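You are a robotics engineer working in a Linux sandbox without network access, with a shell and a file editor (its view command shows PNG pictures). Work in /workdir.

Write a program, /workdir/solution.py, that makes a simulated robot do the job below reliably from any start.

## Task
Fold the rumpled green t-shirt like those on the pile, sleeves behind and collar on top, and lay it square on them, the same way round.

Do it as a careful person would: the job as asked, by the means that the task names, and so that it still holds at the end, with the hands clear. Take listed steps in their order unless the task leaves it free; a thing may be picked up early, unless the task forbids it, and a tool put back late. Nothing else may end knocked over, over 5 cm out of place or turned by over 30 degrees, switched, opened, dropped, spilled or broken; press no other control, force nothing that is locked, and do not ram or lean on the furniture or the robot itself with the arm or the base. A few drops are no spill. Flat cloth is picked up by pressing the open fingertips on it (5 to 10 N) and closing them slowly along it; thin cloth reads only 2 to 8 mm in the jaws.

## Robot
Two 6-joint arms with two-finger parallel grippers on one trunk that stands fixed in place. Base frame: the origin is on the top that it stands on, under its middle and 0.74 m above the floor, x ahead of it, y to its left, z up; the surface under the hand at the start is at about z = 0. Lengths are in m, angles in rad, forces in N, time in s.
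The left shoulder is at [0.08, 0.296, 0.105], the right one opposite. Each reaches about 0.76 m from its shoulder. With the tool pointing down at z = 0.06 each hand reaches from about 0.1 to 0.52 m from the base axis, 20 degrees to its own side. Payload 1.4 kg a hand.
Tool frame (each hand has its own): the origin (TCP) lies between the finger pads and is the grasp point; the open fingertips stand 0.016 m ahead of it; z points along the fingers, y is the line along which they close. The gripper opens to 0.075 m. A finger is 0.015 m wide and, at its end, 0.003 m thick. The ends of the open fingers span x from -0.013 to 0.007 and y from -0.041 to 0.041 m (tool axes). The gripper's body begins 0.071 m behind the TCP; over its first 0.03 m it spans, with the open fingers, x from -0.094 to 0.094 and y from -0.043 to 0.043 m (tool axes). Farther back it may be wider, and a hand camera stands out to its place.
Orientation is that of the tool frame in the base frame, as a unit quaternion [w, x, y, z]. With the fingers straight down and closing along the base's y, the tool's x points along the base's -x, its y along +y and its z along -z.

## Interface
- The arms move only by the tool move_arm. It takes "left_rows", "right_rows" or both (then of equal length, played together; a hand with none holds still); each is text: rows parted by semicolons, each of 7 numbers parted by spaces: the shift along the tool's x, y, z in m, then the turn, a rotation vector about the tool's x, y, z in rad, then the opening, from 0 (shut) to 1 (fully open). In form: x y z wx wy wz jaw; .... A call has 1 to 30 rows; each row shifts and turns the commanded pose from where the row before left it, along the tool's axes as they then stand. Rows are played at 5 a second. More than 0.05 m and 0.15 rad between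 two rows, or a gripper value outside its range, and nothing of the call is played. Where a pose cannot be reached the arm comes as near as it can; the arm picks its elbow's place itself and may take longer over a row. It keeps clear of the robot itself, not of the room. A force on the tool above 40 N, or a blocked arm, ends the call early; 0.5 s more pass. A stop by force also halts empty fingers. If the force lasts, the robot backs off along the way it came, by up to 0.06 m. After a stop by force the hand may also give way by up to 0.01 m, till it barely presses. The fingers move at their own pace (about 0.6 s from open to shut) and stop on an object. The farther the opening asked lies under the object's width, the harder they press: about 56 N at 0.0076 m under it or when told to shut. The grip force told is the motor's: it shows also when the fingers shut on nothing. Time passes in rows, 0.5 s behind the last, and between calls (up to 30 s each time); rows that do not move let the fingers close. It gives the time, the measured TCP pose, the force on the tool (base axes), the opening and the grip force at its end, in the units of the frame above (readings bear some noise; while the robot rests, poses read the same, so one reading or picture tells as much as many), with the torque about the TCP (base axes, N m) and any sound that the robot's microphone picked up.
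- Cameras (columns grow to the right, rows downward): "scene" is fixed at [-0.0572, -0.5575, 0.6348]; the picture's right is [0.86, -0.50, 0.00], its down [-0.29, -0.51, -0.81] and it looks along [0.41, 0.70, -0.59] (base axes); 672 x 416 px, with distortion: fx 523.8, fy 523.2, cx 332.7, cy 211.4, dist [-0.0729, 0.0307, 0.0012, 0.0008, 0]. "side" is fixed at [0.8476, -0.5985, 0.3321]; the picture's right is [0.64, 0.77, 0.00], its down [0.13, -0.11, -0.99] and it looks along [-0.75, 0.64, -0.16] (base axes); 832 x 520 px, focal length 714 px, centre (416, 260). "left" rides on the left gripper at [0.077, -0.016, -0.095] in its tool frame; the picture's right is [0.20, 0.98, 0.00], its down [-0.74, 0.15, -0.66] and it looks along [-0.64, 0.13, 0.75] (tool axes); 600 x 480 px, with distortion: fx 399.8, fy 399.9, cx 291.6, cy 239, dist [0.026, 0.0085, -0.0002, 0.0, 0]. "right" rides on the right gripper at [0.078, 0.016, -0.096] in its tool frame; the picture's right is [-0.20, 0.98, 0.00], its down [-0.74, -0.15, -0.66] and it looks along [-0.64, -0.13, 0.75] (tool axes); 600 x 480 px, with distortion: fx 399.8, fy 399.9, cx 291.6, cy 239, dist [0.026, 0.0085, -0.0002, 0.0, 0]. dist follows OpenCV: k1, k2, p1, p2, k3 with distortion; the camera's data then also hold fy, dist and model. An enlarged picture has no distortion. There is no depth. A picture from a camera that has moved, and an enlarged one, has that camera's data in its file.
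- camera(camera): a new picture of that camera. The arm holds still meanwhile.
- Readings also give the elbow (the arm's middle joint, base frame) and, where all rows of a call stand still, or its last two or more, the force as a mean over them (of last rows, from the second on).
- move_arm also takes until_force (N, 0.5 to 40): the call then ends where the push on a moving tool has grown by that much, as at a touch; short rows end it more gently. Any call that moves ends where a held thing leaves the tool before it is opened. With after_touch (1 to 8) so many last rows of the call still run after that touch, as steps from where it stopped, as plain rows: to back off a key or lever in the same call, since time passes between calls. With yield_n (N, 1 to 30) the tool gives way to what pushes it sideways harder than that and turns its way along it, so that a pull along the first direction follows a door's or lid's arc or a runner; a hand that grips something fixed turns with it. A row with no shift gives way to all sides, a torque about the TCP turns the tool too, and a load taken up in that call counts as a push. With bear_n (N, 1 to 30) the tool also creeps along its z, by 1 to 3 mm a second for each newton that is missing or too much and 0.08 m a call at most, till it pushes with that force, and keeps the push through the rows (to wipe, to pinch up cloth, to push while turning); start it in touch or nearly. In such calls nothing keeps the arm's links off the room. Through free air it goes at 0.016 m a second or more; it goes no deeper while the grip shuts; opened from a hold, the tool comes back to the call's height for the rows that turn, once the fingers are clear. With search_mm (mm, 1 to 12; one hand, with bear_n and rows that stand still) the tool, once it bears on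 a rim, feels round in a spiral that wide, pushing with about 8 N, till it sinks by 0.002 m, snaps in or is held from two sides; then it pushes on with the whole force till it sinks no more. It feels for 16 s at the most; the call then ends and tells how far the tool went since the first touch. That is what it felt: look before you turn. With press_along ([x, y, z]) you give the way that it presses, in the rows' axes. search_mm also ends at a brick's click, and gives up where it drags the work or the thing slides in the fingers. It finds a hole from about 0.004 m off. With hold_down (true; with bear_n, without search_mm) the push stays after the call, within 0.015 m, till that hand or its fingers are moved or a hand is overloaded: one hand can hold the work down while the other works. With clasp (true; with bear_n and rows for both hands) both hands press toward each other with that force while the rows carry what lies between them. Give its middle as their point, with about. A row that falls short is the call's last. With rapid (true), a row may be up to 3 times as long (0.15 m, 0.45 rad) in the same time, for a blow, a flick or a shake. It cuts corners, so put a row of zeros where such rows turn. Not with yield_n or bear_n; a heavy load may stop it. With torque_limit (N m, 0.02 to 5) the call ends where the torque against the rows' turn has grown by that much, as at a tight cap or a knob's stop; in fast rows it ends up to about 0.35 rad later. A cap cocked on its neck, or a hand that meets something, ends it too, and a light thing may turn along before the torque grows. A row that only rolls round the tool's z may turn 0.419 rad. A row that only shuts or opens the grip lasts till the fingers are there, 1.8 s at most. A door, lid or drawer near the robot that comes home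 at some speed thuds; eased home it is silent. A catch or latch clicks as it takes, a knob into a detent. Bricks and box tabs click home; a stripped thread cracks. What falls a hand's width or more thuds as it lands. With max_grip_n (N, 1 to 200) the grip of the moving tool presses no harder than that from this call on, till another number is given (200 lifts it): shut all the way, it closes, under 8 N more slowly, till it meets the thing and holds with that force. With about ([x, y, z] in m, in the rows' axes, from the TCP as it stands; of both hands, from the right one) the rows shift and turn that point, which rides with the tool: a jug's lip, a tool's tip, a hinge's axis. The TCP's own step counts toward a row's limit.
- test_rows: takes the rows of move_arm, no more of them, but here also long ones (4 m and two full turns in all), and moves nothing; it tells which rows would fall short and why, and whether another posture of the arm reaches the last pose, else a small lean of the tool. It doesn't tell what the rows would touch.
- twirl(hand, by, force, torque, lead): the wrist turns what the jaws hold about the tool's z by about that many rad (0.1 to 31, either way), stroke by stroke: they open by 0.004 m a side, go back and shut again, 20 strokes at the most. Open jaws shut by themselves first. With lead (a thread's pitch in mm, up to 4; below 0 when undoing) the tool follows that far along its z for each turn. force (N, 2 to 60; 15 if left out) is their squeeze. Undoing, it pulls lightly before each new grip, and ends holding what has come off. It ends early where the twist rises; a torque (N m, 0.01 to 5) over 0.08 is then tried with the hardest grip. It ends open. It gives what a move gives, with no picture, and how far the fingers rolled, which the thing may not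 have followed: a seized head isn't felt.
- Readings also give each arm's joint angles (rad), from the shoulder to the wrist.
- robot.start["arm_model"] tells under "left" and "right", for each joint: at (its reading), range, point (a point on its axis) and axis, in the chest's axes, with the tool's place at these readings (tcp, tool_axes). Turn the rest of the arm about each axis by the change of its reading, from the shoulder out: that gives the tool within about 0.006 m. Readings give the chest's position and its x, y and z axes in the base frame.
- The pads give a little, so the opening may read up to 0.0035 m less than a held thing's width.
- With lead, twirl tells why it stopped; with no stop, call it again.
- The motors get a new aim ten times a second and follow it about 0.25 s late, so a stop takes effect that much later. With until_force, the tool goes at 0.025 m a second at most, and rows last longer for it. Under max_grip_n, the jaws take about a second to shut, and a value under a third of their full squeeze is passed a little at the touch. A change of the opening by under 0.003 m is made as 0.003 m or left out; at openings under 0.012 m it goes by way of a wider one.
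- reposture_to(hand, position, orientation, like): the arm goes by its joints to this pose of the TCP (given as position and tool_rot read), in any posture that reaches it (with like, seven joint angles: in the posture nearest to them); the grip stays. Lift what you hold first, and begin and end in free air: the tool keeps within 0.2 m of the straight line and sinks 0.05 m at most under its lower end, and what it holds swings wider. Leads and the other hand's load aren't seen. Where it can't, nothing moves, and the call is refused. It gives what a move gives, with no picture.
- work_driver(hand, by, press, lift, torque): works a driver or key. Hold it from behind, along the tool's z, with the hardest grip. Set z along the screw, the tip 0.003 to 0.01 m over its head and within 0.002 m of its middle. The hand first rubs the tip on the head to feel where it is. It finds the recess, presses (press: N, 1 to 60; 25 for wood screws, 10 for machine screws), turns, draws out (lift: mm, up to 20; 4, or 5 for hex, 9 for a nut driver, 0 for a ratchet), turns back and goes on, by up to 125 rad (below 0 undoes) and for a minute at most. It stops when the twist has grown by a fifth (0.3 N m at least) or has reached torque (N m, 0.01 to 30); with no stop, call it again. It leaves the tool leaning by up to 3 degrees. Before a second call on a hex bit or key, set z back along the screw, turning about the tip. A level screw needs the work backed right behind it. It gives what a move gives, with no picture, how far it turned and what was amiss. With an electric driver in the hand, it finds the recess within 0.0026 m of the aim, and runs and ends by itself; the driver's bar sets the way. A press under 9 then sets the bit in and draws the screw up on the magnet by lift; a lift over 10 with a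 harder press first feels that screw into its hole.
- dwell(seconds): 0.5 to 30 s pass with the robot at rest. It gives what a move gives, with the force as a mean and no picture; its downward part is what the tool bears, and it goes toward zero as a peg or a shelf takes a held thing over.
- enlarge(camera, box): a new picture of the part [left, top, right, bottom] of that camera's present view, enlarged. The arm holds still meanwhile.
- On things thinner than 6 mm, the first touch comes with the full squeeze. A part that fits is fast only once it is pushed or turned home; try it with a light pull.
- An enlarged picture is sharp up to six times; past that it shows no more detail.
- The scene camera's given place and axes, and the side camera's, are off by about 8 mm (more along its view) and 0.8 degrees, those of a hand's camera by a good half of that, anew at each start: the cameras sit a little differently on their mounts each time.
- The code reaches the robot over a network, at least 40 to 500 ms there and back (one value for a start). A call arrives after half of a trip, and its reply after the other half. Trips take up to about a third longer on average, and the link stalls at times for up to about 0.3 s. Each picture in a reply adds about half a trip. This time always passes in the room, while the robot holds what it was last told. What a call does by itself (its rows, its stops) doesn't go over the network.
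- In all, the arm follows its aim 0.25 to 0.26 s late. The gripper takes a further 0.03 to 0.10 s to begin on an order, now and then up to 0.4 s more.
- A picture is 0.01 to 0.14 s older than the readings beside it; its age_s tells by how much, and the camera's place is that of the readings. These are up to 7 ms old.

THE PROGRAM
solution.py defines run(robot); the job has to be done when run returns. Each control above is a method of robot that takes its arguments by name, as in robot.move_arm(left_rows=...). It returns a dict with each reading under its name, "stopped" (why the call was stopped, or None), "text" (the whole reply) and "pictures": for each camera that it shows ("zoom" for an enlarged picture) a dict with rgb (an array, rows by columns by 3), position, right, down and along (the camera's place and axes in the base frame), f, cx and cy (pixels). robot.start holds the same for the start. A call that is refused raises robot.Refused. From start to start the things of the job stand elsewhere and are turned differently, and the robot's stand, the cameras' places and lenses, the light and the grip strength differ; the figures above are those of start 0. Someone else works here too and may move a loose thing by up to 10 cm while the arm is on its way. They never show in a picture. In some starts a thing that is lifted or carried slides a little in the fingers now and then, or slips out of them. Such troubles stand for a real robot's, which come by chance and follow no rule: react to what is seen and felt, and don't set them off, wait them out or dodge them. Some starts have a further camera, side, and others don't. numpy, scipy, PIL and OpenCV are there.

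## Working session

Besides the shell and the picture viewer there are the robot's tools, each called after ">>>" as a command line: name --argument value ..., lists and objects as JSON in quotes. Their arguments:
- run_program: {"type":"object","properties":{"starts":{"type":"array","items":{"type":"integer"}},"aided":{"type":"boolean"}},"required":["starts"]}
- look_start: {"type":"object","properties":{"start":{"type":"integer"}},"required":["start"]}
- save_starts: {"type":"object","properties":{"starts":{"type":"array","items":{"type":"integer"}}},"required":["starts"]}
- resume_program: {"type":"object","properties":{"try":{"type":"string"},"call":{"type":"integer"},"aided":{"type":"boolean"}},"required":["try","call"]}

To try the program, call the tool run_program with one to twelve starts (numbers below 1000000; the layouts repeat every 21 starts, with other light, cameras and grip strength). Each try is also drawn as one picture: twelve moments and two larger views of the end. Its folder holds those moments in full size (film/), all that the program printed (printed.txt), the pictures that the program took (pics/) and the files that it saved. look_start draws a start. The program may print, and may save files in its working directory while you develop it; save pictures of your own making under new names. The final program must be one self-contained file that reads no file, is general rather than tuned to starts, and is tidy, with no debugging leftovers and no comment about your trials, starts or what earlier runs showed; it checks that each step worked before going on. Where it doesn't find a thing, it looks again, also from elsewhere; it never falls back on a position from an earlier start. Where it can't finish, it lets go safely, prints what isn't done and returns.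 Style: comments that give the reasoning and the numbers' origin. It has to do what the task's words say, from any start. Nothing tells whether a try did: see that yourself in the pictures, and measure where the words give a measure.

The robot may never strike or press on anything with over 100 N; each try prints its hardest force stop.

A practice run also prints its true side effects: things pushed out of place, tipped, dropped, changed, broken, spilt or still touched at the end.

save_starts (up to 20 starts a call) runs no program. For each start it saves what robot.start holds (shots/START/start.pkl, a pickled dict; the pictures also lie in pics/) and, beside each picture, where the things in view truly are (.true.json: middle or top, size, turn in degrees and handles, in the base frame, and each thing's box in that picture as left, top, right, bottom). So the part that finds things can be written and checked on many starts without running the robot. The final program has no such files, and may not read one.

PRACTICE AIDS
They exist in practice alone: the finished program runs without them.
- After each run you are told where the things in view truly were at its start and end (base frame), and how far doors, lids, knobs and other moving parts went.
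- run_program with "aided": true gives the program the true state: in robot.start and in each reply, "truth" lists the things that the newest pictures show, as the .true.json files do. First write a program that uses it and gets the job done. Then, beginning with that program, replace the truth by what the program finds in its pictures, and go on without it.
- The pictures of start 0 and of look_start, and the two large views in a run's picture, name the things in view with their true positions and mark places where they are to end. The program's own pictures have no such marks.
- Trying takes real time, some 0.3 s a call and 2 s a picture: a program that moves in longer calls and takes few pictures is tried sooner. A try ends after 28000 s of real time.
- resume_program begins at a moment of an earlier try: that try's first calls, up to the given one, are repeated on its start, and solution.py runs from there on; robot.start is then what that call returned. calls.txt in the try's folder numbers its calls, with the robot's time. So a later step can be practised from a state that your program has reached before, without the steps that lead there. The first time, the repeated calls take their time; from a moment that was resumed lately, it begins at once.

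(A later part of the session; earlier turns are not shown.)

```bash
cd /workdir && ls && cat mk.sh && wc -l src/*.py && cat variants.json
```

```text
__pycache__
base.py
cal1.py
cal2.py
cal3.py
cal4.py
cal5.py
cal6.py
e1.py
e2.py
e3.py
e4.py
e5.py
e6.py
e7.py
e8.py
ends.py
keep
kin.py
lib.py
maps.py
meas.py
mk.sh
mock.py
opt.py
ortho.py
pics
res.py
runs
sheet.py
shots
show.py
solution.py
src
stacks.py
start0
t1.py
t14.py
t15.py
t16.py
t17.py
t18.py
t19.py
t2.py
t20.py
t21.py
t22.py
t23.py
t24.py
t25.py
t26.py
t27.py
t28.py
t29.py
t30.py
t31.py
v
variants.json
views.py
#!/bin/bash
cd /workdir; cat src/a_geometry.py src/b_motion.py src/c_vision.py src/d_map.py src/dev.py src/e_shapes.py src/e_push.py src/f_job.py "$@" > solution.py; python -m py_compile solution.py
  147 src/a_geometry.py
  143 src/b_motion.py
  174 src/c_vision.py
  104 src/d_map.py
   75 src/dev.py
  120 src/e_push.py
  116 src/e_shapes.py
  438 src/f_job.py
   11 src/z_dev.py
   22 src/z_pile.py
   12 src/z_spread.py
 1362 total
{"all":{"PAT2":[[-0.075,-0.045,0.08,0.05],[-0.06,-0.03,0.02,0.05],0.006]}}
```

```bash
cd /workdir && cat src/a_geometry.py src/b_motion.py
```

```text
import re
from itertools import product

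import cv2
import numpy as np
from scipy import ndimage
from scipy.optimize import nnls
from scipy.spatial import cKDTree
from scipy.spatial.transform import Rotation

HANDS = ("left", "right")
SIDE = {"left": 1, "right": -1}
UP = np.array([0.0, 0.0, 1.0])
TIP = 0.016        # the fingertips stand this far ahead of the TCP
FULL_GAP = 0.075   # the gripper's whole opening


class Trouble(Exception):
    """A step did not work out."""


# ---------------------------------------------------------------- geometry

def vec(*numbers):
    return np.array(numbers, float)


def turn(rotvec):
    return cv2.Rodrigues(np.array(rotvec, float))[0]


def rotvec(matrix):
    return Rotation.from_matrix(matrix).as_rotvec()


def along(degrees):
    """The level unit vector with this heading."""
    return vec(np.cos(np.radians(degrees)), np.sin(np.radians(degrees)), 0)


def heading(v):
    return np.degrees(np.arctan2(v[1], v[0]))


def wrap(degrees):
    return (degrees + 180) % 360 - 180


def tool(yaw, lean=0.0, toward=0.0):
    """Fingers down, closing across the heading `yaw`; then the tips lean toward a heading."""
    down = turn(np.radians(yaw) * UP) @ np.diag([-1.0, 1.0, -1.0])
    return turn(np.radians(lean) * along(toward - 90)) @ down


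def wrist_of(reach, z, lean):
    """Seen from the side, where the wrist lies from the shoulder, as outward + 1j * upward."""
    # The shoulder is 0.02 m out and 0.105 m up. Unleaned, the fingertips hang 0.257 m under the
    # wrist and 0.044 m nearer in.
    return reach - 0.02 + 1j * (z - 0.105) + complex(0.044, 0.257) * np.exp(1j * lean)


class Arm:
    """One arm's kinematics, from the model that the robot gives."""

    MOVING = [0, 1, 3, 4, 5, 6]   # the third of the seven readings belongs to no joint

    def __init__(self, model, chest):
        self.rest = np.array(model["at"])[self.MOVING]
        self.points = np.array(model["point"])[self.MOVING] + chest
        axes = np.array(model["axis"])[self.MOVING]
        self.axes = axes / np.linalg.norm(axes, axis=1, keepdims=True)
        self.tcp = np.array(model["tcp"]) + chest
        self.tool_axes = Rotation.from_matrix(np.array(model["tool_axes"]).T).as_matrix()
        # The margin keeps a trailing or sagging arm off its joints' ends.
        self.low, self.high = (np.array(model["range"])[self.MOVING] + [0.06, -0.06]).T
        # The elbow is straight at 0.24 rad; near there the arm stalls and misreads forces.
        self.low[2] = 0.62
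        self.foot = self.points[0] * [1, 1, 0]
        self.offset = np.zeros(6)   # true joint angles less the readings
        self.mount = np.zeros(6)    # the camera's true turn and shift on its mount

    def chain(self, q):
        """The tool's place and axes, and each joint's place and axis."""
        rot, shift, points, axes = np.eye(3), np.zeros(3), [], []
        for point, axis, angle in zip(self.points, self.axes, q - self.rest):
            points.append(rot @ point + shift)
            axes.append(rot @ axis)
            step = turn(axis * angle)
            shift = rot @ (point - step @ point) + shift
            rot = rot @ step
        return rot @ self.tcp + shift, rot @ self.tool_axes, np.array(points), np.array(axes)

    def pose(self, q):
        return self.chain(q)[:2]

    def within_reach(self, tip, axes):
        """The axes, leaned outward as far as a high or far place demands."""
        out = (tip - self.foot) * [1, 1, 0]
        reach = np.linalg.norm(out)
        lean = np.arctan2(axes[:, 2] @ out / reach, -axes[2, 2])
        for need in np.arange(lean, max(lean, np.pi / 2) + 0.005, 0.01):
            wrist = wrist_of(reach, tip[2], need)   # two links of 0.26 m have to get it there
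            if abs(wrist) < 0.49 and np.angle(wrist) - np.arccos(abs(wrist) / 0.52) < need + 0.07:
                break
        return turn((need - lean) * np.cross(out / reach, UP)) @ axes

    def reaches(self, tip, axes):
        return np.allclose(self.within_reach(tip, axes), axes)

    def cramped(self, tip, axes):
        """Whether the camera, which stands 0.1 m out from the hand, comes near the arm's foot."""
        return np.linalg.norm((tip + axes @ vec(0.1, 0, -0.12) - self.foot)[:2]) < 0.135

    def level(self, tip, yaw, lean):
        """A pose with both fingertips equally high: it leans only about their closing line."""
        outward = np.sign(along(yaw) @ (tip - self.foot))
        for more in range(50):
            axes = tool(yaw, lean + outward * more, yaw)
            if self.reaches(tip, axes):
                break
        return tip, axes

    def solve(self, tip, axes, q):
        """True joint angles for the fingertips' pose, from the guess q; the lean gives way."""
        axes = self.within_reach(tip, axes)
        place = tip - TIP * axes[:, 2]
        weight = 0.02   # m per rad: the place counts far more than the lean
        low, high = self.low + self.offset, self.high + self.offset
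        q = np.clip(q, low, high)
        for _ in range(40):
            p, rot, points, hinges = self.chain(q)
            error = np.r_[place - p, weight * rotvec(axes @ rot.T)]
            jacobian = np.r_[np.cross(hinges, p - points).T, weight * hinges.T]
            free = np.ones(6, bool)
            for _ in range(3):
                j = jacobian * free
                step = np.linalg.solve(j.T @ j + 2e-5 * np.eye(6), j.T @ error)
                stuck = ((q <= low) & (step < 0)) | ((q >= high) & (step > 0))
                if not stuck.any():
                    break
                free &= ~stuck
            size = np.abs(step).max()
            q = np.clip(q + step * 0.3 / max(size, 0.3), low, high)
            if size < 1e-3:
                break
        return q


# ---------------------------------------------------------------- moving

def raised(poses, by):
    return {h: (tip + by * UP, axes) for h, (tip, axes) in poses.items()}


class Hands:
    """Moves the fingertips in true coordinates, through the robot's relative rows."""

    def __init__(self, robot):
        self.robot, self.now = robot, robot.start
        chest = np.array(self.now["chest position"])
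        self.arms = {h: Arm(self.now["arm_model"][h], chest) for h in HANDS}
        # Rows count along the commanded axes, so these are tracked; the commanded place is
        # taken from the reading at each call, which cancels the soft joints' sag.
        self.aimed = {h: self.read_pose(h)[1] for h in HANDS}
        self.jaw = {h: 1.0 for h in HANDS}

    def readings(self, hand):
        return np.array(self.now[hand + "_joint angles"])[Arm.MOVING]

    def joints(self, hand):
        return self.readings(hand) + self.arms[hand].offset

    def read_pose(self, hand):
        w, x, y, z = self.now[hand + "_tool_rot"]
        return np.array(self.now[hand + "_position"]), Rotation.from_quat([x, y, z, w]).as_matrix()

    def pose(self, hand):
        """The fingertips' true place and the tool's true axes."""
        place, axes = self.arms[hand].pose(self.joints(hand))
        return place + TIP * axes[:, 2], axes

    def gap(self, hand):
        return self.now[hand + "_finger_gap"]

    def call(self, rows, **options):
        """One call of move_arm; a stop leaves the command where the tool is."""
        self.now = self.robot.move_arm(**options, **{
            h + "_rows": ";".join(" ".join(f"{x:.5f}" for x in row) for row in rows[h])
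            for h in rows})
        short = [float(x) for x in re.findall(r"short by ([0-9.]+) m", self.now["text"])]
        if self.now["stopped"] or max(short, default=0) > 0.02:
            self.aimed.update({h: self.read_pose(h)[1] for h in rows})
            raise Trouble(self.now["stopped"] or "a pose was out of reach")

    def play(self, paths, **options):
        """Play equally long lists of true joint angles, in rows of under 0.05 m and 0.15 rad."""
        last = {h: (self.read_pose(h)[0], self.aimed[h]) for h in paths}
        rows = {h: [] for h in paths}
        for step in zip(*paths.values()):
            goal = {h: self.arms[h].pose(q - self.arms[h].offset) for h, q in zip(paths, step)}
            shift = {h: goal[h][0] - last[h][0] for h in paths}
            swing = {h: rotvec(last[h][1].T @ goal[h][1]) for h in paths}
            parts = 1 + int(max(max(np.linalg.norm(shift[h]) / 0.049,
                                    np.linalg.norm(swing[h]) / 0.148) for h in paths))
            for h in paths:
                rows[h] += [[*(shift[h] @ last[h][1] @ turn(swing[h] * k / parts) / parts),
                             *(swing[h] / parts), self.jaw[h]] for k in range(parts)]
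            last = goal
        self.aimed.update({h: last[h][1] for h in paths})
        for first in range(0, len(next(iter(rows.values()))), 30):
            self.call({h: rows[h][first:first + 30] for h in rows}, **options)

    def move(self, *waypoints, pace=0.04, **options):
        """Straight lines through waypoints {hand: (fingertips, axes)}, pace metres a row."""
        last = {h: self.pose(h) for h in waypoints[0]}
        paths = {h: [self.joints(h)] for h in last}
        for goal in waypoints:
            swing = {h: rotvec(last[h][1].T @ goal[h][1]) for h in last}
            steps = 1 + int(max(max(np.linalg.norm(goal[h][0] - last[h][0]) / pace,
                                    np.linalg.norm(swing[h]) / 0.13) for h in last))
            for share in np.arange(1, steps + 1) / steps:
                for h in last:
                    axes = last[h][1] @ turn(swing[h] * share)
                    tip = last[h][0] + (goal[h][0] - last[h][0]) * share
                    paths[h].append(self.arms[h].solve(tip, axes, paths[h][-1]))
            last = goal
        self.play({h: path[1:] for h, path in paths.items()}, **options)

    def swing(self, goals):
        """Go to true joint angles {hand: q} by the joints, which never meets a joint's end."""
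        steps = 1
        for h, q in goals.items():
            poses = [self.arms[h].pose(a) for a in np.linspace(self.joints(h), q, 9)]
            steps = max([steps] + [8 * max(np.linalg.norm(a[0] - b[0]) / 0.046,
                                           np.linalg.norm(rotvec(a[1].T @ b[1])) / 0.14)
                                   for a, b in zip(poses, poses[1:])])
        self.play({h: np.linspace(self.joints(h), q, int(steps) + 2)[1:] for h, q in goals.items()})

    def swing_to(self, goals):
        """Go to poses {hand: (fingertips, axes)} by the joints."""
        self.swing({h: self.arms[h].solve(tip, axes, self.guess(h, tip, axes))
                    for h, (tip, axes) in goals.items()})

    def guess(self, hand, tip, axes):
        """Of a few plain postures that face the place, the one whose tool is turned most alike."""
        arm = self.arms[hand]
        postures = [vec(0, 0, 1.6, 1.3, 1.57, roll) for roll in (-1.6, -0.8, 0, 0.8, 1.6)]
        for q in postures:
            q[0] = np.radians(heading(tip - arm.foot)) * arm.axes[0, 2]
        return min(postures, key=lambda q: np.linalg.norm(rotvec(arm.pose(q)[1].T @ axes)))

    def settle(self, goals):
        """Friction leaves the tool some millimetres short: add what is missing, twice at most."""
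        for _ in range(2):
            if all(np.linalg.norm(self.pose(h)[0] - tip) < 0.003 for h, (tip, _) in goals.items()):
                return
            self.move(goals)

    def rise(self, hands, by):
        self.move(raised({h: self.pose(h) for h in hands}, by))

    def stand(self, hands, rows=1, **options):
        self.call({h: [[0, 0, 0, 0, 0, 0, self.jaw[h]]] * rows for h in hands}, **options)

    def set_jaws(self, hands, gap):
        """The jaws go to this gap in the next move."""
        self.jaw.update({h: gap / FULL_GAP for h in hands})

    def bearing(self, hand, force):
        """The options of move_arm that keep the hand pressing straight down."""
        return {"bear_n": force, "press_along": [float(x) for x in -UP @ self.aimed[hand]]}

    def press(self, hand, z, force):
        """Creep down from just above the level z until the fingertips bear on what lies there."""
        for _ in range(9):
            before = self.pose(hand)[0][2]
            self.stand([hand], 4, **self.bearing(hand, force))
            tip = self.pose(hand)[0]
            if tip[2] < z - 0.02:
                break
            if before - 0.002 < tip[2] < z + 0.02:
                return tip
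        raise Trouble("the fingers did not come to rest where they should")

    def picture(self, hand):
        return self.readings(hand), self.robot.camera(camera=hand)["pictures"][hand]

    def view(self, hand):
        return View(self.arms[hand], *self.picture(hand))
```

```bash
cd /workdir && cat src/c_vision.py src/d_map.py src/dev.py
```

```text
# ---------------------------------------------------------------- seeing

CLOTH_Z = 0.003   # the outline of two flat layers of cloth lies about this high


def tint_of(rgb):
    """Green less red as a share of all light: shadows and exposure do not change it."""
    smooth = cv2.GaussianBlur(rgb.astype(np.float32), (0, 0), 0.8)
    return (smooth[..., 1] - smooth[..., 0]) / (smooth.sum(2) + 20)


def own_hand(pictures):
    """The pixels that are dark and not green in most of a hand's pictures: its open gripper."""
    votes = 0
    for picture in pictures:
        level = cv2.GaussianBlur(picture["rgb"].max(2), (0, 0), 1)
        votes += (level < 0.62 * np.percentile(level, 80)) & (tint_of(picture["rgb"]) < 0.03)
    parts = ndimage.label(ndimage.binary_opening(votes > 0.7 * len(pictures)))[0]
    return ndimage.binary_fill_holes(np.isin(parts, parts[-1][parts[-1] > 0]))


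class View:
    """A hand camera's picture, sorted into green cloth, bare table and the rest."""

    def __init__(self, arm, readings, picture):
        self.arm, self.readings, self.rgb = arm, readings, picture["rgb"]
        self.lens = np.array([[picture["f"], 0, picture["cx"]],
                              [0, picture.get("fy", picture["f"]), picture["cy"]], [0, 0, 1]])
        self.dist = np.array(picture.get("dist", np.zeros(5)), float)
        self.play = np.zeros(6)   # this posture's own turn and shift, from the joints' slack
        p, rot = arm.pose(readings)
        axes = np.array([picture["right"], picture["down"], picture["along"]]).T
        self.axes_on_tool = rot.T @ Rotation.from_matrix(axes).as_matrix()
        self.place_on_tool = rot.T @ (np.array(picture["position"]) - p)

        tint = tint_of(self.rgb)
        clearance = ndimage.distance_transform_edt(~arm.in_picture)
        self.clear = clearance > 4
        self.cloth = ndimage.binary_opening((tint > 0.03) & self.clear, iterations=2)
        self.cloth = ndimage.binary_fill_holes(self.cloth)   # the print belongs to the cloth
        self.table = ndimage.binary_opening((tint < -0.035) & self.clear) & ~self.cloth

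        edge = self.cloth & ~ndimage.binary_erosion(self.cloth, border_value=1)
        edge &= (ndimage.distance_transform_edt(~self.table) < 4.5) & (clearance > 8)
        rows, cols = (a[::4] for a in np.nonzero(edge))
        blur = cv2.GaussianBlur(self.cloth.astype(np.float32), (0, 0), 3)
        inward = np.stack([g[rows, cols] for g in np.gradient(blur)[::-1]], 1)
        inward /= np.linalg.norm(inward, axis=1, keepdims=True) + 1e-9
        pixels = np.c_[cols, rows].astype(float)
        self.edge_rays = self.rays(pixels)
        self.tangent_rays = self.rays(pixels + inward[:, ::-1] * [1, -1])

    def fingertip_miss(self, mount):
        """How many pixels the two fingertips are seen from where this mount would show them."""
        tips = vec([0.007, -0.039, TIP], [0.007, 0.039, TIP]) - self.place_on_tool
        rows, cols = np.nonzero(self.arm.in_picture)
        seen = []
        for u, v in self._pixels(tips @ self.axes_on_tool):
            near = np.hypot(cols - u, rows - v) < 60
            top = near & (rows < rows[near].min() + 4)
            seen.append([cols[top].mean(), rows[top].min()])
        shown = self._pixels((tips - mount[3:]) @ turn(mount[:3]) @ self.axes_on_tool)
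        return (shown - seen).ravel()

    def _pixels(self, seen):
        depth = np.maximum(seen[..., 2], 1e-3)
        x, y = seen[..., 0] / depth, seen[..., 1] / depth
        k1, k2, p1, p2, k3 = self.dist
        r2 = np.minimum(x * x + y * y, 2.0)
        scale = 1 + r2 * (k1 + r2 * (k2 + r2 * k3))
        x, y = (x * scale + 2 * p1 * x * y + p2 * (r2 + 2 * x * x),
                y * scale + p1 * (r2 + 2 * y * y) + 2 * p2 * x * y)
        return np.stack([x, y], -1) * np.diag(self.lens)[:2] + self.lens[:2, 2]

    def rays(self, pixels):
        if len(pixels) == 0:
            return np.zeros((0, 3))
        flat = cv2.undistortPoints(pixels[:, None], self.lens, self.dist)[:, 0]
        return np.c_[flat, np.ones(len(flat))]

    def camera(self):
        """The camera's true place and axes, as well as they are known."""
        p, rot = self.arm.pose(self.readings + self.arm.offset)
        p, rot = p + self.play[3:], turn(self.play[:3]) @ rot
        return (p + rot @ (self.place_on_tool + self.arm.mount[3:]),
                rot @ turn(self.arm.mount[:3]) @ self.axes_on_tool)

    def project(self, points):
        place, axes = self.camera()
        return self._pixels((points - place) @ axes)

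    def outline(self, z=CLOTH_Z):
        """The cloth's edge cast on the level z: points and their unit normals."""
        place, axes = self.camera()
        cast = []
        for rays in (self.edge_rays, self.tangent_rays):
            way = rays @ axes.T
            cast.append(place + way * (z - place[2]) / np.minimum(way[:, 2:], -1e-3))
        normals = np.cross(cast[1] - cast[0], UP)
        return cast[0], normals / (np.linalg.norm(normals, axis=1, keepdims=True) + 1e-12)


def pair_up(points, normals, others, other_normals, reach):
    """Indices of outline points that lie within reach of each other and face the same way."""
    if len(points) == 0 or len(others) == 0:
        return np.zeros(0, int), np.zeros(0, int)
    tree = cKDTree(np.c_[others, reach * other_normals])
    distance, nearest = tree.query(np.c_[points, reach * normals])
    near = np.flatnonzero(distance < reach)
    return near, nearest[near]


def calibrate(views):
    """Find the joints' offsets and the cameras' mounts that make all views' outlines agree.

    Returns for each view the share of its outline that other views confirm within 4 mm.
    """
    arms = list(dict.fromkeys(view.arm for view in views))
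    first_play = 12 * len(arms)
    # What to expect: joints 2 degrees off, mounts 0.5 degrees and 3 mm, as the robot's
    # description has it; a posture's own slack is a fraction of that.
    spread = np.r_[np.tile([0.04] * 6 + [0.008] * 3 + [0.004] * 3, len(arms)),
                   np.tile([0.008] * 3 + [0.002] * 3, len(views))]
    x = np.zeros(len(spread))
    for reach in np.r_[np.geomspace(0.08, 0.004, 14), 0.004, 0.004]:
        for i, arm in enumerate(arms):
            arm.offset, arm.mount = x[12 * i:12 * i + 6], x[12 * i + 6:12 * i + 12]
        outlines, slopes = [], []
        prior = np.diag(spread ** -2)
        for k, view in enumerate(views):
            own = slice(first_play + 6 * k, first_play + 6 * k + 6)
            view.play = x[own]
            tcp, rot, joints, hinges = view.arm.chain(view.readings + view.arm.offset)
            place = view.camera()[0]
            # How the camera turns and shifts with each unknown.
            motion = np.zeros((6, len(x)))
            i = 12 * arms.index(view.arm)
            motion[:, i:i + 6] = np.r_[hinges.T, np.cross(hinges, place - joints).T]
            motion[:3, i + 6:i + 9] = motion[3:, i + 9:i + 12] = rot
            motion[:, own] = np.eye(6)
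            motion[3:, own][:, :3] = np.cross(np.eye(3), place - tcp).T
            # The fingertips themselves are only some millimetres off.
            tip = np.zeros((3, len(x)))
            tip[:, i:i + 6] = np.cross(hinges, tcp - joints).T
            prior += tip.T @ tip / (0.008 ** 2 * len(views))
            points, normals = view.outline()
            ray = points - place
            # A ray's foot slides along the ray to stay on the table.
            felt = normals - UP * ((normals * ray).sum(1) / ray[:, 2])[:, None]
            outlines.append((points, normals))
            slopes.append(np.c_[np.cross(ray, felt), felt] @ motion)
        normal, gradient = prior, prior @ x
        for i, arm in enumerate(arms):
            view = next(view for view in views if view.arm is arm)
            miss = view.fingertip_miss(arm.mount)
            slope = np.zeros((4, len(x)))
            for k, nudge in enumerate(1e-4 * np.eye(6)):
                slope[:, 12 * i + 6 + k] = (view.fingertip_miss(arm.mount + nudge) - miss) / 1e-4
            normal += slope.T @ slope / 2 ** 2   # a tip is found to 2 pixels
            gradient += slope.T @ miss / 2 ** 2
        confirmed = [np.zeros(len(points), bool) for points, _ in outlines]
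        for a, b in zip(*np.triu_indices(len(views), 1)):
            i, j = pair_up(*outlines[a], *outlines[b], reach)
            miss = ((outlines[a][0][i] - outlines[b][0][j]) * outlines[b][1][j]).sum(1)
            # Neighbouring points err alike, so each counts for little.
            weight = 0.3 / len(views) / ((reach / 4) ** 2 + miss ** 2)
            slope = slopes[a][i] - slopes[b][j]
            normal += slope.T @ (slope * weight[:, None])
            gradient += slope.T @ (miss * weight)
            confirmed[a][i] = confirmed[b][j] = True
        x = x - np.linalg.solve(normal, gradient)
    return np.array([c.mean() if len(c) else 0.0 for c in confirmed])


CELL = 0.002                  # the map's grain
MAP_X, MAP_Y = (-0.06, 0.80), (-0.72, 0.52)   # all that the arms reach


class Map:
    """Views merged on the level z, as seen from straight above."""

    def __init__(self, views, z=CLOTH_Z):
        x, y = np.meshgrid(np.arange(*MAP_X, CELL), np.arange(*MAP_Y, CELL), indexing="ij")
        self.points = np.stack([x, y, np.full_like(x, z)], -1)
        cloth, table = np.zeros((2, *x.shape), bool)
        colour, weights = np.zeros((*x.shape, 3)), np.zeros(x.shape)
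        for view in views:
            pixels = view.project(self.points).astype(np.float32)
            layers = np.dstack([view.cloth, view.table, view.clear]).astype(np.float32)
            layers = cv2.remap(layers, pixels, None, cv2.INTER_LINEAR) > 0.5
            cloth |= layers[..., 0]
            table |= layers[..., 1]
            # The steepest view of a spot shows it best.
            ray = self.points - view.camera()[0]
            weight = layers[..., 2] * (ray[..., 2] ** 2 / (ray ** 2).sum(-1)) ** 8
            colour += cv2.remap(view.rgb, pixels, None, cv2.INTER_LINEAR) * weight[..., None]
            weights += weight
        self.rgb = (colour / (weights[..., None] + 1e-30)).astype(np.uint8)
        self.table = table
        # What stands up hides the table behind it from one view, but not from another.
        self.cloth = ndimage.binary_fill_holes(ndimage.binary_opening(cloth & ~table, iterations=2))

    def pieces(self):
        """The masks of the pieces of cloth over 100 cm2, the largest first."""
        labels = ndimage.label(self.cloth)[0]
        masks = [labels == k for k in 1 + np.argsort(-np.bincount(labels.ravel())[1:])[:4]]
        masks = [mask for mask in masks if mask.sum() * CELL ** 2 > 0.01]
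        if not masks:
            raise Trouble("no cloth is in sight")
        return masks

    def middle(self, mask):
        return self.points[mask].mean(0)

    def outline(self, mask):
        """The points of the mask's outline, anticlockwise, one every CELL."""
        found = cv2.findContours(mask.astype(np.uint8), cv2.RETR_EXTERNAL, cv2.CHAIN_APPROX_NONE)
        cols, rows = max(found[0], key=len)[:, 0].T
        line = ndimage.gaussian_filter1d(self.points[rows, cols, :2], 1.5, axis=0, mode="wrap")
        line = line @ [1, 1j]
        if (np.conj(line) * np.roll(line, -1)).imag.sum() < 0:
            line = line[::-1]
        line = evenly(np.r_[line, line[0]])
        return np.c_[line.real, line.imag, np.zeros(len(line))]

    def differs(self, newer, point):
        """Whether a newer map shows the cloth's edge elsewhere within 0.09 m of the point."""
        # Folds that stand up seem to shift between views, and most of all over the table.
        gone = newer.table & ndimage.binary_erosion(self.cloth, iterations=8)
        come = newer.cloth & ndimage.binary_erosion(self.table, iterations=18)
        near = np.linalg.norm(self.points - point, axis=-1) < 0.09
        log("differs", (gone & near).sum(), (come & near).sum(), ((newer.table | newer.cloth) & near).sum()) #DEV
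        return ((gone | come) & near).sum() * CELL ** 2 > 0.0008


def evenly(line):
    """A line of complex numbers, sampled once every CELL."""
    length = np.r_[0, np.cumsum(np.abs(np.diff(line)))]
    return np.interp(np.arange(0, length[-1], CELL), length, line)


class Frame:
    """A place and a heading on the table; frame(s, t) lies s ahead of it and t to its left."""

    def __init__(self, origin, yaw):
        self.origin, self.yaw = vec(origin[0], origin[1], 0), wrap(yaw)
        self.place = complex(origin[0], origin[1])

    def __call__(self, s, t=0.0, z=0.0):
        return self.origin + s * along(self.yaw) + t * along(self.yaw + 90) + z * UP

    def local(self, points):
        return (points - self.origin) @ turn(np.radians(self.yaw) * UP)

    def near(self, other, metres, degrees):
        return (np.linalg.norm(self.origin - other.origin) < metres
                and abs(wrap(self.yaw - other.yaw)) < degrees)


def match(outline, corners, accept=lambda frame: True):
    """Where a stretch of the outline runs most like the line through corners [(s, t), ...].

    Returns the frame of those corners and the mean miss.
    """
    shape = evenly(np.array(corners) @ [1, 1j])
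    line = outline @ [1, 1j, 0]
    stretches = line[(np.arange(len(line))[:, None] + np.arange(len(shape))) % len(line)]
    centred = stretches - stretches.mean(1, keepdims=True)
    spin = np.exp(1j * np.angle(centred @ np.conj(shape - shape.mean())))
    miss = np.abs(centred - spin[:, None] * (shape - shape.mean())).mean(1)
    for k in np.argsort(miss):
        origin = stretches[k].mean() - spin[k] * shape.mean()
        frame = Frame((origin.real, origin.imag), np.degrees(np.angle(spin[k])))
        if accept(frame):
            return frame, miss[k]
    return None, np.inf


# ---- development only
import time, pickle, glob, json
say=_print=print; _LOG=[]
def log(*a):
    if not _LOG: _LOG.append(open('log.txt','w'))
    _print(*a,file=_LOG[0],flush=True)
class Spy:
    def __init__(s,r):
        s.r=r; s.start=r.start; s.n=0; s.Refused=r.Refused; s.truth=None; s.tl=''; s.pl=''
    def __getattr__(s,name):
        def f(**kw):
            t=time.time(); L=getattr(s.r,name)(**kw); s.n+=1
            if 'clock' in L:
                hs=[h for h in HANDS if h+'_rows' in kw]; n=kw[hs[0]+'_rows'].count(';')+1 if hs else 0
                o={k:v for k,v in kw.items() if 'rows' not in k and k!='press_along'}
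                log(f"[{s.n}] {time.time()-t:.0f}s t={L['clock']} n={n} {o or ''} {(L['stopped'] or '')[:90]}",*[f"| {h[0]} {(s.H.pose(h)[0]*1e3).round().astype(int) if 0 else (true_tip(s.H,L,h)*1e3).round().astype(int)} F{np.round(L[h+'_wrist_force']).astype(int)} g{L[h+'_finger_gap']*1e3:.1f}/{L[h+'_grasp_force']:.0f}" for h in hs])
                for l in L['text'].split('\n'):
                    if not l.startswith(('left_','right_','chest','clock','stopped')) and 'joints allow' not in l and 'so far' not in l: log('     >>',l[:250])
                e=np.array(L['left_elbow'])
                if e[1]-e[0]>0.45: log('     !! left elbow',e)
            if 'truth' in L:
                T=L['truth']; T=T['things'] if isinstance(T,dict) else T
                for th in T:
                    if th['name']=='green t-shirt': s.truth=th; s.tl=f"c {(np.array(th['corners'])*1e3).round().astype(int).tolist()} own {(np.array(th['own_corners'])*1e3).round().astype(int).tolist()} neck {(np.array(th['neck'])*1e3).round().astype(int).tolist()} open {th['lies_open']} top {th['top_z']} mid {(np.array(th['centre'])*1e3).round().astype(int).tolist()}"
                ps=[t for t in T if t['name'].startswith('folded')]
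                if ps: s.both={int(t['centre'][2]>0.02):[round(t['centre'][0]*1e3),round(t['centre'][1]*1e3),round(t['yaw']+90)] for t in ps}
                if ps: t=max(ps,key=lambda t:t['centre'][2]); s.pl=f" pile {[round(t['centre'][0]*1e3),round(t['centre'][1]*1e3),t['yaw']]}" if t['centre'][2]>0.02 else s.pl
            return L
        return f
def true_tip(H,L,h):
    p,R=H.arms[h].pose(np.array(L[h+'_joint angles'])[Arm.MOVING]+H.arms[h].offset); return p+TIP*R[:,2]
def snap(H,cams,tag):
    for c in cams.split():
        if c=='side' and 'side' not in H.robot.start.get('pictures',{}): continue
        p=H.robot.camera(camera=c)['pictures'][c]; cv2.imwrite(f'p_{H.robot.n:03d}_{c}_{tag}.jpg',p['rgb'][...,::-1])
    log('   ',tag,H.robot.tl+H.robot.pl)
def draw(H,m,tag,marks=(),lines=()):
    im=np.ascontiguousarray(m.rgb[...,::-1]); k=2; im=cv2.resize(im,None,fx=k,fy=k,interpolation=cv2.INTER_CUBIC)
    px=lambda p:(int(((p[1]-MAP_Y[0])/CELL+0.5)*k),int(((p[0]-MAP_X[0])/CELL+0.5)*k))
    for x in np.arange(0,0.8,0.1):
        for y in np.arange(-0.7,0.51,0.1): cv2.circle(im,px((x,y)),1,(255,255,0),-1)
    for p in marks: cv2.circle(im,px(p),4,(0,0,255),-1)
    for l in lines: cv2.polylines(im,[np.array([px(p) for p in l])],False,(0,255,255),1,cv2.LINE_AA)
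    cv2.imwrite(f'm_{H.robot.n:03d}_{tag}.jpg',im[::-1,::-1]); log('   ',tag,H.robot.tl+H.robot.pl)
def which_start(robot):
    p=robot.start['pictures']['scene']['position']
    for f in glob.glob('/workdir/shots/*/pics/000_scene.json'):
        if np.abs(np.array(json.load(open(f))['position'])-p).max()<1e-3: return int(f.split('/')[3])
    return -1

def save_state(J,**kw):
    H=J.hands; kw={k:(('F',v.origin,v.yaw) if isinstance(v,Frame) else v) for k,v in kw.items()}
    pickle.dump(dict(arms={h:a.__dict__ for h,a in H.arms.items()},aimed=H.aimed,jaw=H.jaw,now={k:v for k,v in H.now.items() if k not in('pictures','truth')},kw=kw),open(f'state_{H.robot.n}.pkl','wb')); say('state',H.robot.n)
def load_state(robot,f):
    D=pickle.load(open(f,'rb')); robot=Spy(robot); robot.start=pickle.load(open('/workdir/shots/2/start.pkl','rb')); J=Job(robot); H=robot.H=J.hands
    for h in HANDS: H.arms[h].__dict__.update(D['arms'][h])
    H.aimed,H.jaw,H.now=D['aimed'],D['jaw'],D['now']
    return J,{k:(Frame(*v[1:]) if isinstance(v,tuple) and isinstance(v[0],str) else v) for k,v in D['kw'].items()}
def resume_state(robot):
    """find the saved state that fits robot.start (a hand picture or readings) and the variant for it"""
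    best=None
    for f in glob.glob('/workdir/runs/*/state_*.pkl'):
        n=pickle.load(open(f,'rb'))['now']
        if 'left_position' in robot.start: d=sum(np.abs(np.array(n[h+'_position'])-robot.start[h+'_position']).sum() for h in HANDS)
        else:
            h,p=next(iter(robot.start['pictures'].items())); w,x,y,z=n[h+'_tool_rot']
            d=np.linalg.norm(np.array(n[h+'_position'])+Rotation.from_quat([x,y,z,w]).apply([.0775,-.016*SIDE[h],-.0955])-p['position'])
        if best is None or d<best[0]: best=(d,f)
    J,kw=load_state(robot,best[1]); key=best[1].split('/')[3]
    V=json.load(open('/workdir/variants.json')); v={**V.get('all',{}),**V.get(key,{})}
    say(key,round(best[0],4),v)
    return J,kw,v

def box(F,l=0.229,w=0.189): return [F(a*l/2,b*w/2) for a,b in ((1,1),(1,-1),(-1,-1),(-1,1),(1,1))]
```

```bash
cd /workdir && cat src/e_shapes.py src/e_push.py src/z_dev.py
```

```text
# ---------------------------------------------------------------- the shirt and its pile

# The things' own measures. On the shirt, s runs toward the collar and t to the left of that.
HALF_WIDTH = 0.16                                          # of the shirt's body
LENGTH, PEAK_T = 0.432, 0.052                              # s and t of the collar's two peaks
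NECKLINE = 0.014                                           # the neck's edge is this much lower
PILE_LENGTH, PILE_WIDTH, PILE_TOP = 0.229, 0.189, 0.042
# The outline from a collar peak along the shoulder and round the sleeve to the armpit.
SHOULDER = [(0, 0), (-0.009, 0.007), (-0.040, 0.0975), (-0.097, 0.203), (-0.186, 0.154),
            (-0.175, 0.118)]

# Where the shirt is hung by its shoulders. What hangs outside a grip curls and may be laid as a
# pleat, so the right hand takes the sleeve's seam; the left one has no room to go as far out.
GRIP_S, GRIP_T = 0.368, {"left": 0.132, "right": -0.153}

# Where the work is laid: in the strip that both hands reach, lengthwise, the collar to the left.
FLAT = Frame((0.275, -0.175), 78)     # the spread shirt's hem
HALVED = Frame((0.337, -0.035), 75)   # the halved shirt's fold
BENCH = Frame((0.385, -0.228), 79)    # the pile's middle while the shirt is laid on it


def reach(outline, t, spread=0.004):
    """How far ahead an outline of points (s, t) reaches on the line t."""
    return outline[np.abs(outline[:, 1] - t) < spread, 0].max(initial=0)


class Lay:
    """How the shirt lies once it has been laid lengthwise, flat or halved.

    Its frame is at the middle of the straight end, the hem or the fold, and faces the collar.
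    """

    def __init__(self, scene):
        outline = scene.outline(scene.pieces()[0])
        self.halved = np.ptp(FLAT.local(outline)[:, 0]) < 0.33
        sides = 0.03 if self.halved else 0.16   # how far the sides run before a sleeve hides them
        corners = [(sides, HALF_WIDTH), (0, HALF_WIDTH), (0, -HALF_WIDTH), (sides, -HALF_WIDTH)]
        frame, self.miss = match(outline, corners, lambda found: found.near(FLAT, 0.3, 25))
        if self.miss > 0.014:
            raise Trouble("the shirt does not lie as it was laid")
        if self.halved:   # the fold's corners are rounded: its middle part tells the direction
            s, t, _ = frame.local(outline).T
            end = (s < 0.03) & (np.abs(t) < HALF_WIDTH - 0.03)
            slope, ahead = np.polyfit(t[end], s[end], 1)
            frame = Frame(frame(ahead), frame.yaw - np.degrees(slope))
        self.frame, self.outline = frame, frame.local(outline)
        self.length = np.mean([reach(self.outline, t, 0.025) for t in (PEAK_T, -PEAK_T)])
        log('lay', frame.origin.round(3), round(frame.yaw, 1), round(self.miss, 4), round(self.length, 3), [reach(self.outline, t).round(3) for t in (.099, .052, 0, -.052, -.099)]) #DEV


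def flat_fault(scene):
    """Under 1 if the shirt lies flat; a pleat shows as a narrow or crooked body."""
    try:
        lay = Lay(scene)
    except Trouble:
        return np.inf
    say('flat', round(lay.miss, 4), round(lay.length, 3)) #DEV
    return np.inf if lay.halved else lay.miss / 0.004


def half_fault(scene):
    """Under 1 if the shirt lies halved, with a straight fold and about the pile's length."""
    try:
        lay = Lay(scene)
    except Trouble:
        return np.inf
    say('half', round(lay.miss, 4), round(lay.length, 3)) #DEV
    return max(lay.miss / 0.008, abs(lay.length - PILE_LENGTH) / 0.02)


def find_shoulders(scene):
    """Where to take the shirt: the points GRIP_S, GRIP_T on its two shoulders."""
    outline = scene.outline(scene.pieces()[0])
    points, misses = {}, []
    for h in HANDS:
        peak, miss = match(outline, [(s, SIDE[h] * t) for s, t in SHOULDER[::SIDE[h]]])
        points[h] = peak(GRIP_S - LENGTH, GRIP_T[h] - SIDE[h] * PEAK_T)
        misses.append(miss)
    span = np.linalg.norm(points["left"] - points["right"])
    log("shoulders", misses, span, heading(points["left"] - points["right"]) - 90) #DEV
    if max(misses) < 0.004 and 0.16 < span < 0.31:
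        return points
    # Once the shirt has been laid its sleeves are drawn in, but the print shows its middle line.
    printed = print_of(scene, scene.pieces()[0])
    log('print', len(printed)) #DEV
    if len(printed) * CELL ** 2 < 0.001:
        raise Trouble("the shirt's shoulders cannot be made out")
    chest = Frame(printed.mean(0), FLAT.yaw)
    return {h: chest(reach(chest.local(outline), GRIP_T[h]) - 0.02, GRIP_T[h]) for h in HANDS}


def find_rectangle(outline, near_yaw=None):
    """The frame and size of a roughly rectangular outline, by the middle parts of its sides."""
    centre, size, angle = cv2.minAreaRect(outline[:, :2].astype(np.float32))
    frame = Frame(centre, angle + 90 * (size[1] > size[0]) if near_yaw is None else near_yaw)
    for _ in range(4):
        distances, slopes = [], []
        for side in range(4):
            out, across, _ = Frame(frame.origin, frame.yaw + 90 * side).local(outline).T
            middle = (out > 0) & (np.abs(across) < 0.6 * np.abs(across).max())
            slope, distance = np.polyfit(across[middle], out[middle], 1)
            distances.append(distance)
            slopes.append(slope)
        ahead, left, behind, right = distances
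        frame = Frame(frame((ahead - behind) / 2, (left - right) / 2),
                      wrap(frame.yaw - np.degrees(np.arctan(np.mean(slopes)))))
    return frame, ahead + behind, left + right


def print_of(scene, piece):
    """The points of the white print on a piece of cloth: nearly twice as red as the green."""
    inner = ndimage.binary_erosion(piece, iterations=4)
    red = scene.rgb[..., 0].astype(float)
    return scene.points[inner & (red > 1.8 * np.median(red[inner]))]


# ---------------------------------------------------------------- planning pushes

WALL, EDGE = 0.395, -0.195  # from the pile's own place: the wall ahead, the table's edge aside
RUN_UP = 0.04               # a push begins this far behind the pile
# Degrees of turn in a metre of pushing, at the most; the long edges give the longer lever.
CURVE = {-90: 320, 90: 320, 0: 180, 180: 110}


def unit(degrees):
    return np.exp(1j * np.radians(degrees))


class Push:
    """A push on one edge of the pile, `facing` degrees from the way that its collar points.

    The fingers are too slippery to push askew: the pile goes square to that edge while it turns.
    Places are complex numbers here, and places and yaws may be whole arrays.
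    """

    def __init__(self, facing, camera_first, length, curve):
        self.facing, self.length, self.curve = facing, length, curve * CURVE[facing]
        # The fingers are upright on the camera's side and slope on the other. To push with that
        # one the hand leans back as far as the camera, which then nears the table, allows; the
        # fingertips' leading corner then stands 0.012 m ahead and as much higher.
        self.roll, self.lean = (180, 5) if camera_first else (0, 36)
        ahead, self.clearance = (0.002, 0.005) if camera_first else (0.014, 0.003)
        # Off the middle, the push turns the pile. Both fingers, 0.04 m from the hand's middle,
        # stay 0.02 m inside its corners.
        depth, breadth = np.roll([PILE_LENGTH, PILE_WIDTH], facing // 90)
        aside = np.clip(1.4 * curve, -1, 1)
        self.contact = complex(-depth / 2 - ahead, -aside * (breadth / 2 - 0.06))
        # A leaned wrist gives way, and so does the line of the shoulders: turn 8 degrees more.
        self.roll += aside * (8 if facing == 180 or not camera_first else 1)
        # Each push brings errors of its own, and more so a long one, or one with the slope.
        self.effort = 1 + length / 0.2 + 0.2 * (not camera_first)

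    def moved(self, place, yaw, far):
        """The pile's place and yaw once it has gone this far."""
        spin = self.curve * max(far, 0)
        return place + far * np.sinc(spin / 360) * unit(yaw + self.facing + spin / 2), yaw + spin

    def way(self, place, yaw, step):
        """The fingertips' place and the hand's yaw, step by step from the start of the run-up."""
        for far in np.linspace(-RUN_UP, self.length, 2 + int((RUN_UP + self.length) / step)):
            middle, facing = self.moved(place, yaw, far)
            facing = facing + self.facing
            yield middle + self.contact * unit(facing), facing + self.roll


def pushes(lengths, curves):
    return [Push(*kind) for kind in product(CURVE, (True, False), lengths, curves)]


class Route:
    """Chooses the pushes that bring the pile home, and keeps it clear of dead ends on the way.

    For a grid of places and yaws it works out how much effort is still to be expected from there.
    """

    GRAIN = vec(0.015, 0.015, 5)      # of x, y and yaw
    SCATTER = vec(0.009, 0.009, 3.5)  # of where a push leaves the pile
    LOST = 30                         # counts for a pile that cannot be brought home

    def __init__(self, arm, home, start):
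        self.foot, self.home, self.home_yaw = complex(*arm.foot[:2]), home.place, home.yaw
        ends = [(*frame.origin[:2], frame.yaw) for frame in (home, start)]
        self.corner, margin = np.min(ends, 0) - 7 * self.GRAIN, 8 * self.GRAIN
        x, y, yaw = np.ix_(*map(np.arange, self.corner, np.max(ends, 0) + margin, self.GRAIN))
        place, options = x + 1j * y, []
        for push in pushes((0.04, 0.06, 0.085, 0.115, 0.15, 0.2, 0.26), (-1, -0.5, 0, 0.5, 1)):
            able = self.able(push, place, yaw)
            options.append((push.effort, able, self.cells(push, place, yaw)[:, able]))
        left = self.miss(place, yaw)
        for _ in range(7):   # each round looks one push farther ahead
            self.expected = ndimage.gaussian_filter(left, self.SCATTER / self.GRAIN, mode="nearest")
            for effort, able, cells in options:
                left[able] = np.minimum(left[able], effort + self.read(cells))

    def miss(self, place, yaw):
        """What it counts to leave the pile here: 0.015 m or 10 degrees off equals one push."""
        return np.minimum(np.abs((place - self.home) / 0.015) ** 2
                          + ((yaw - self.home_yaw) / 10) ** 2, self.LOST)

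    def able(self, push, place, yaw):
        """Whether the arm can make this push, clear of itself, the wall and the table's edge."""
        fine, lean = True, np.radians(push.lean)
        for tip, facing in push.way(place, yaw, 0.07):
            out, ahead = tip - self.foot, unit(facing)
            reach, roll = np.abs(out), np.angle(ahead / out)
            # The camera stands out behind the hand, the fingers' slopes stand 0.094 m out ahead,
            # and the wrist's motor 0.125 m outward; the last two lie 0.09 and 0.19 m up the hand.
            camera = out - ahead * (0.1 * np.cos(lean) + 0.12 * np.sin(lean))
            parts = (tip + ahead * (0.094 - 0.09 * np.sin(lean)),
                     tip + 0.125 * out / reach - ahead * 0.19 * np.sin(lean))
            fine = (fine & (reach > 0.2) & (np.abs(camera) > 0.13) & (np.abs(roll) < 1.9)
                    & (np.abs(wrist_of(reach, 0, lean * np.cos(roll))) < 0.5)
                    & (((tip - self.home) / unit(self.home_yaw)).imag > EDGE + 0.02))
            for part in parts:
                fine &= ((part - self.home) / unit(self.home_yaw)).real < WALL - 0.02
        return fine

    def cells(self, push, place, yaw):
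        place, yaw = push.moved(place, yaw, push.length)
        state = np.stack(np.broadcast_arrays(place.real, place.imag, yaw), -1)
        return np.moveaxis((state - self.corner) / self.GRAIN, -1, 0)

    def read(self, cells):
        return ndimage.map_coordinates(self.expected, cells, order=1, cval=self.LOST)

    def next_push(self, pile):
        """The best push from where the pile lies; None if it is best left there."""
        best, least = None, self.miss(pile.place, pile.yaw)
        for push in pushes(np.arange(0.035, 0.27, 0.01), np.linspace(-1, 1, 11)):
            effort = push.effort + self.read(self.cells(push, pile.place, pile.yaw)[:, None])[0]
            if effort < least and self.able(push, pile.place, pile.yaw):
                best, least = push, effort
        if best: say('plan', round(least, 1), best.facing, best.lean, round(best.length * 1e3), round(best.curve * best.length)) #DEV
        return best
def inspect(J, P, tag='end', z=0.052):
    H = J.hands; H.jaw['right'] = 1.0; log('   ', tag, H.robot.tl + H.robot.pl)
    if tag == 'home': return
    H.swing({'right': vec(-0.9, -0.3, 1.6, 1.4, 1.4, 0.6)}); snap(H, 'scene', tag + 'pic')
_run = run; _Job = Job
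def Job(robot):
    J = _Job(robot); robot.H = J.hands; return J
def run(robot):
    robot = Spy(robot); k = which_start(robot)
    V = json.load(open('/workdir/variants.json')); v = {**V.get('all', {}), **V.get(str(k), {})}; globals().update(v)
    _run(robot)
```

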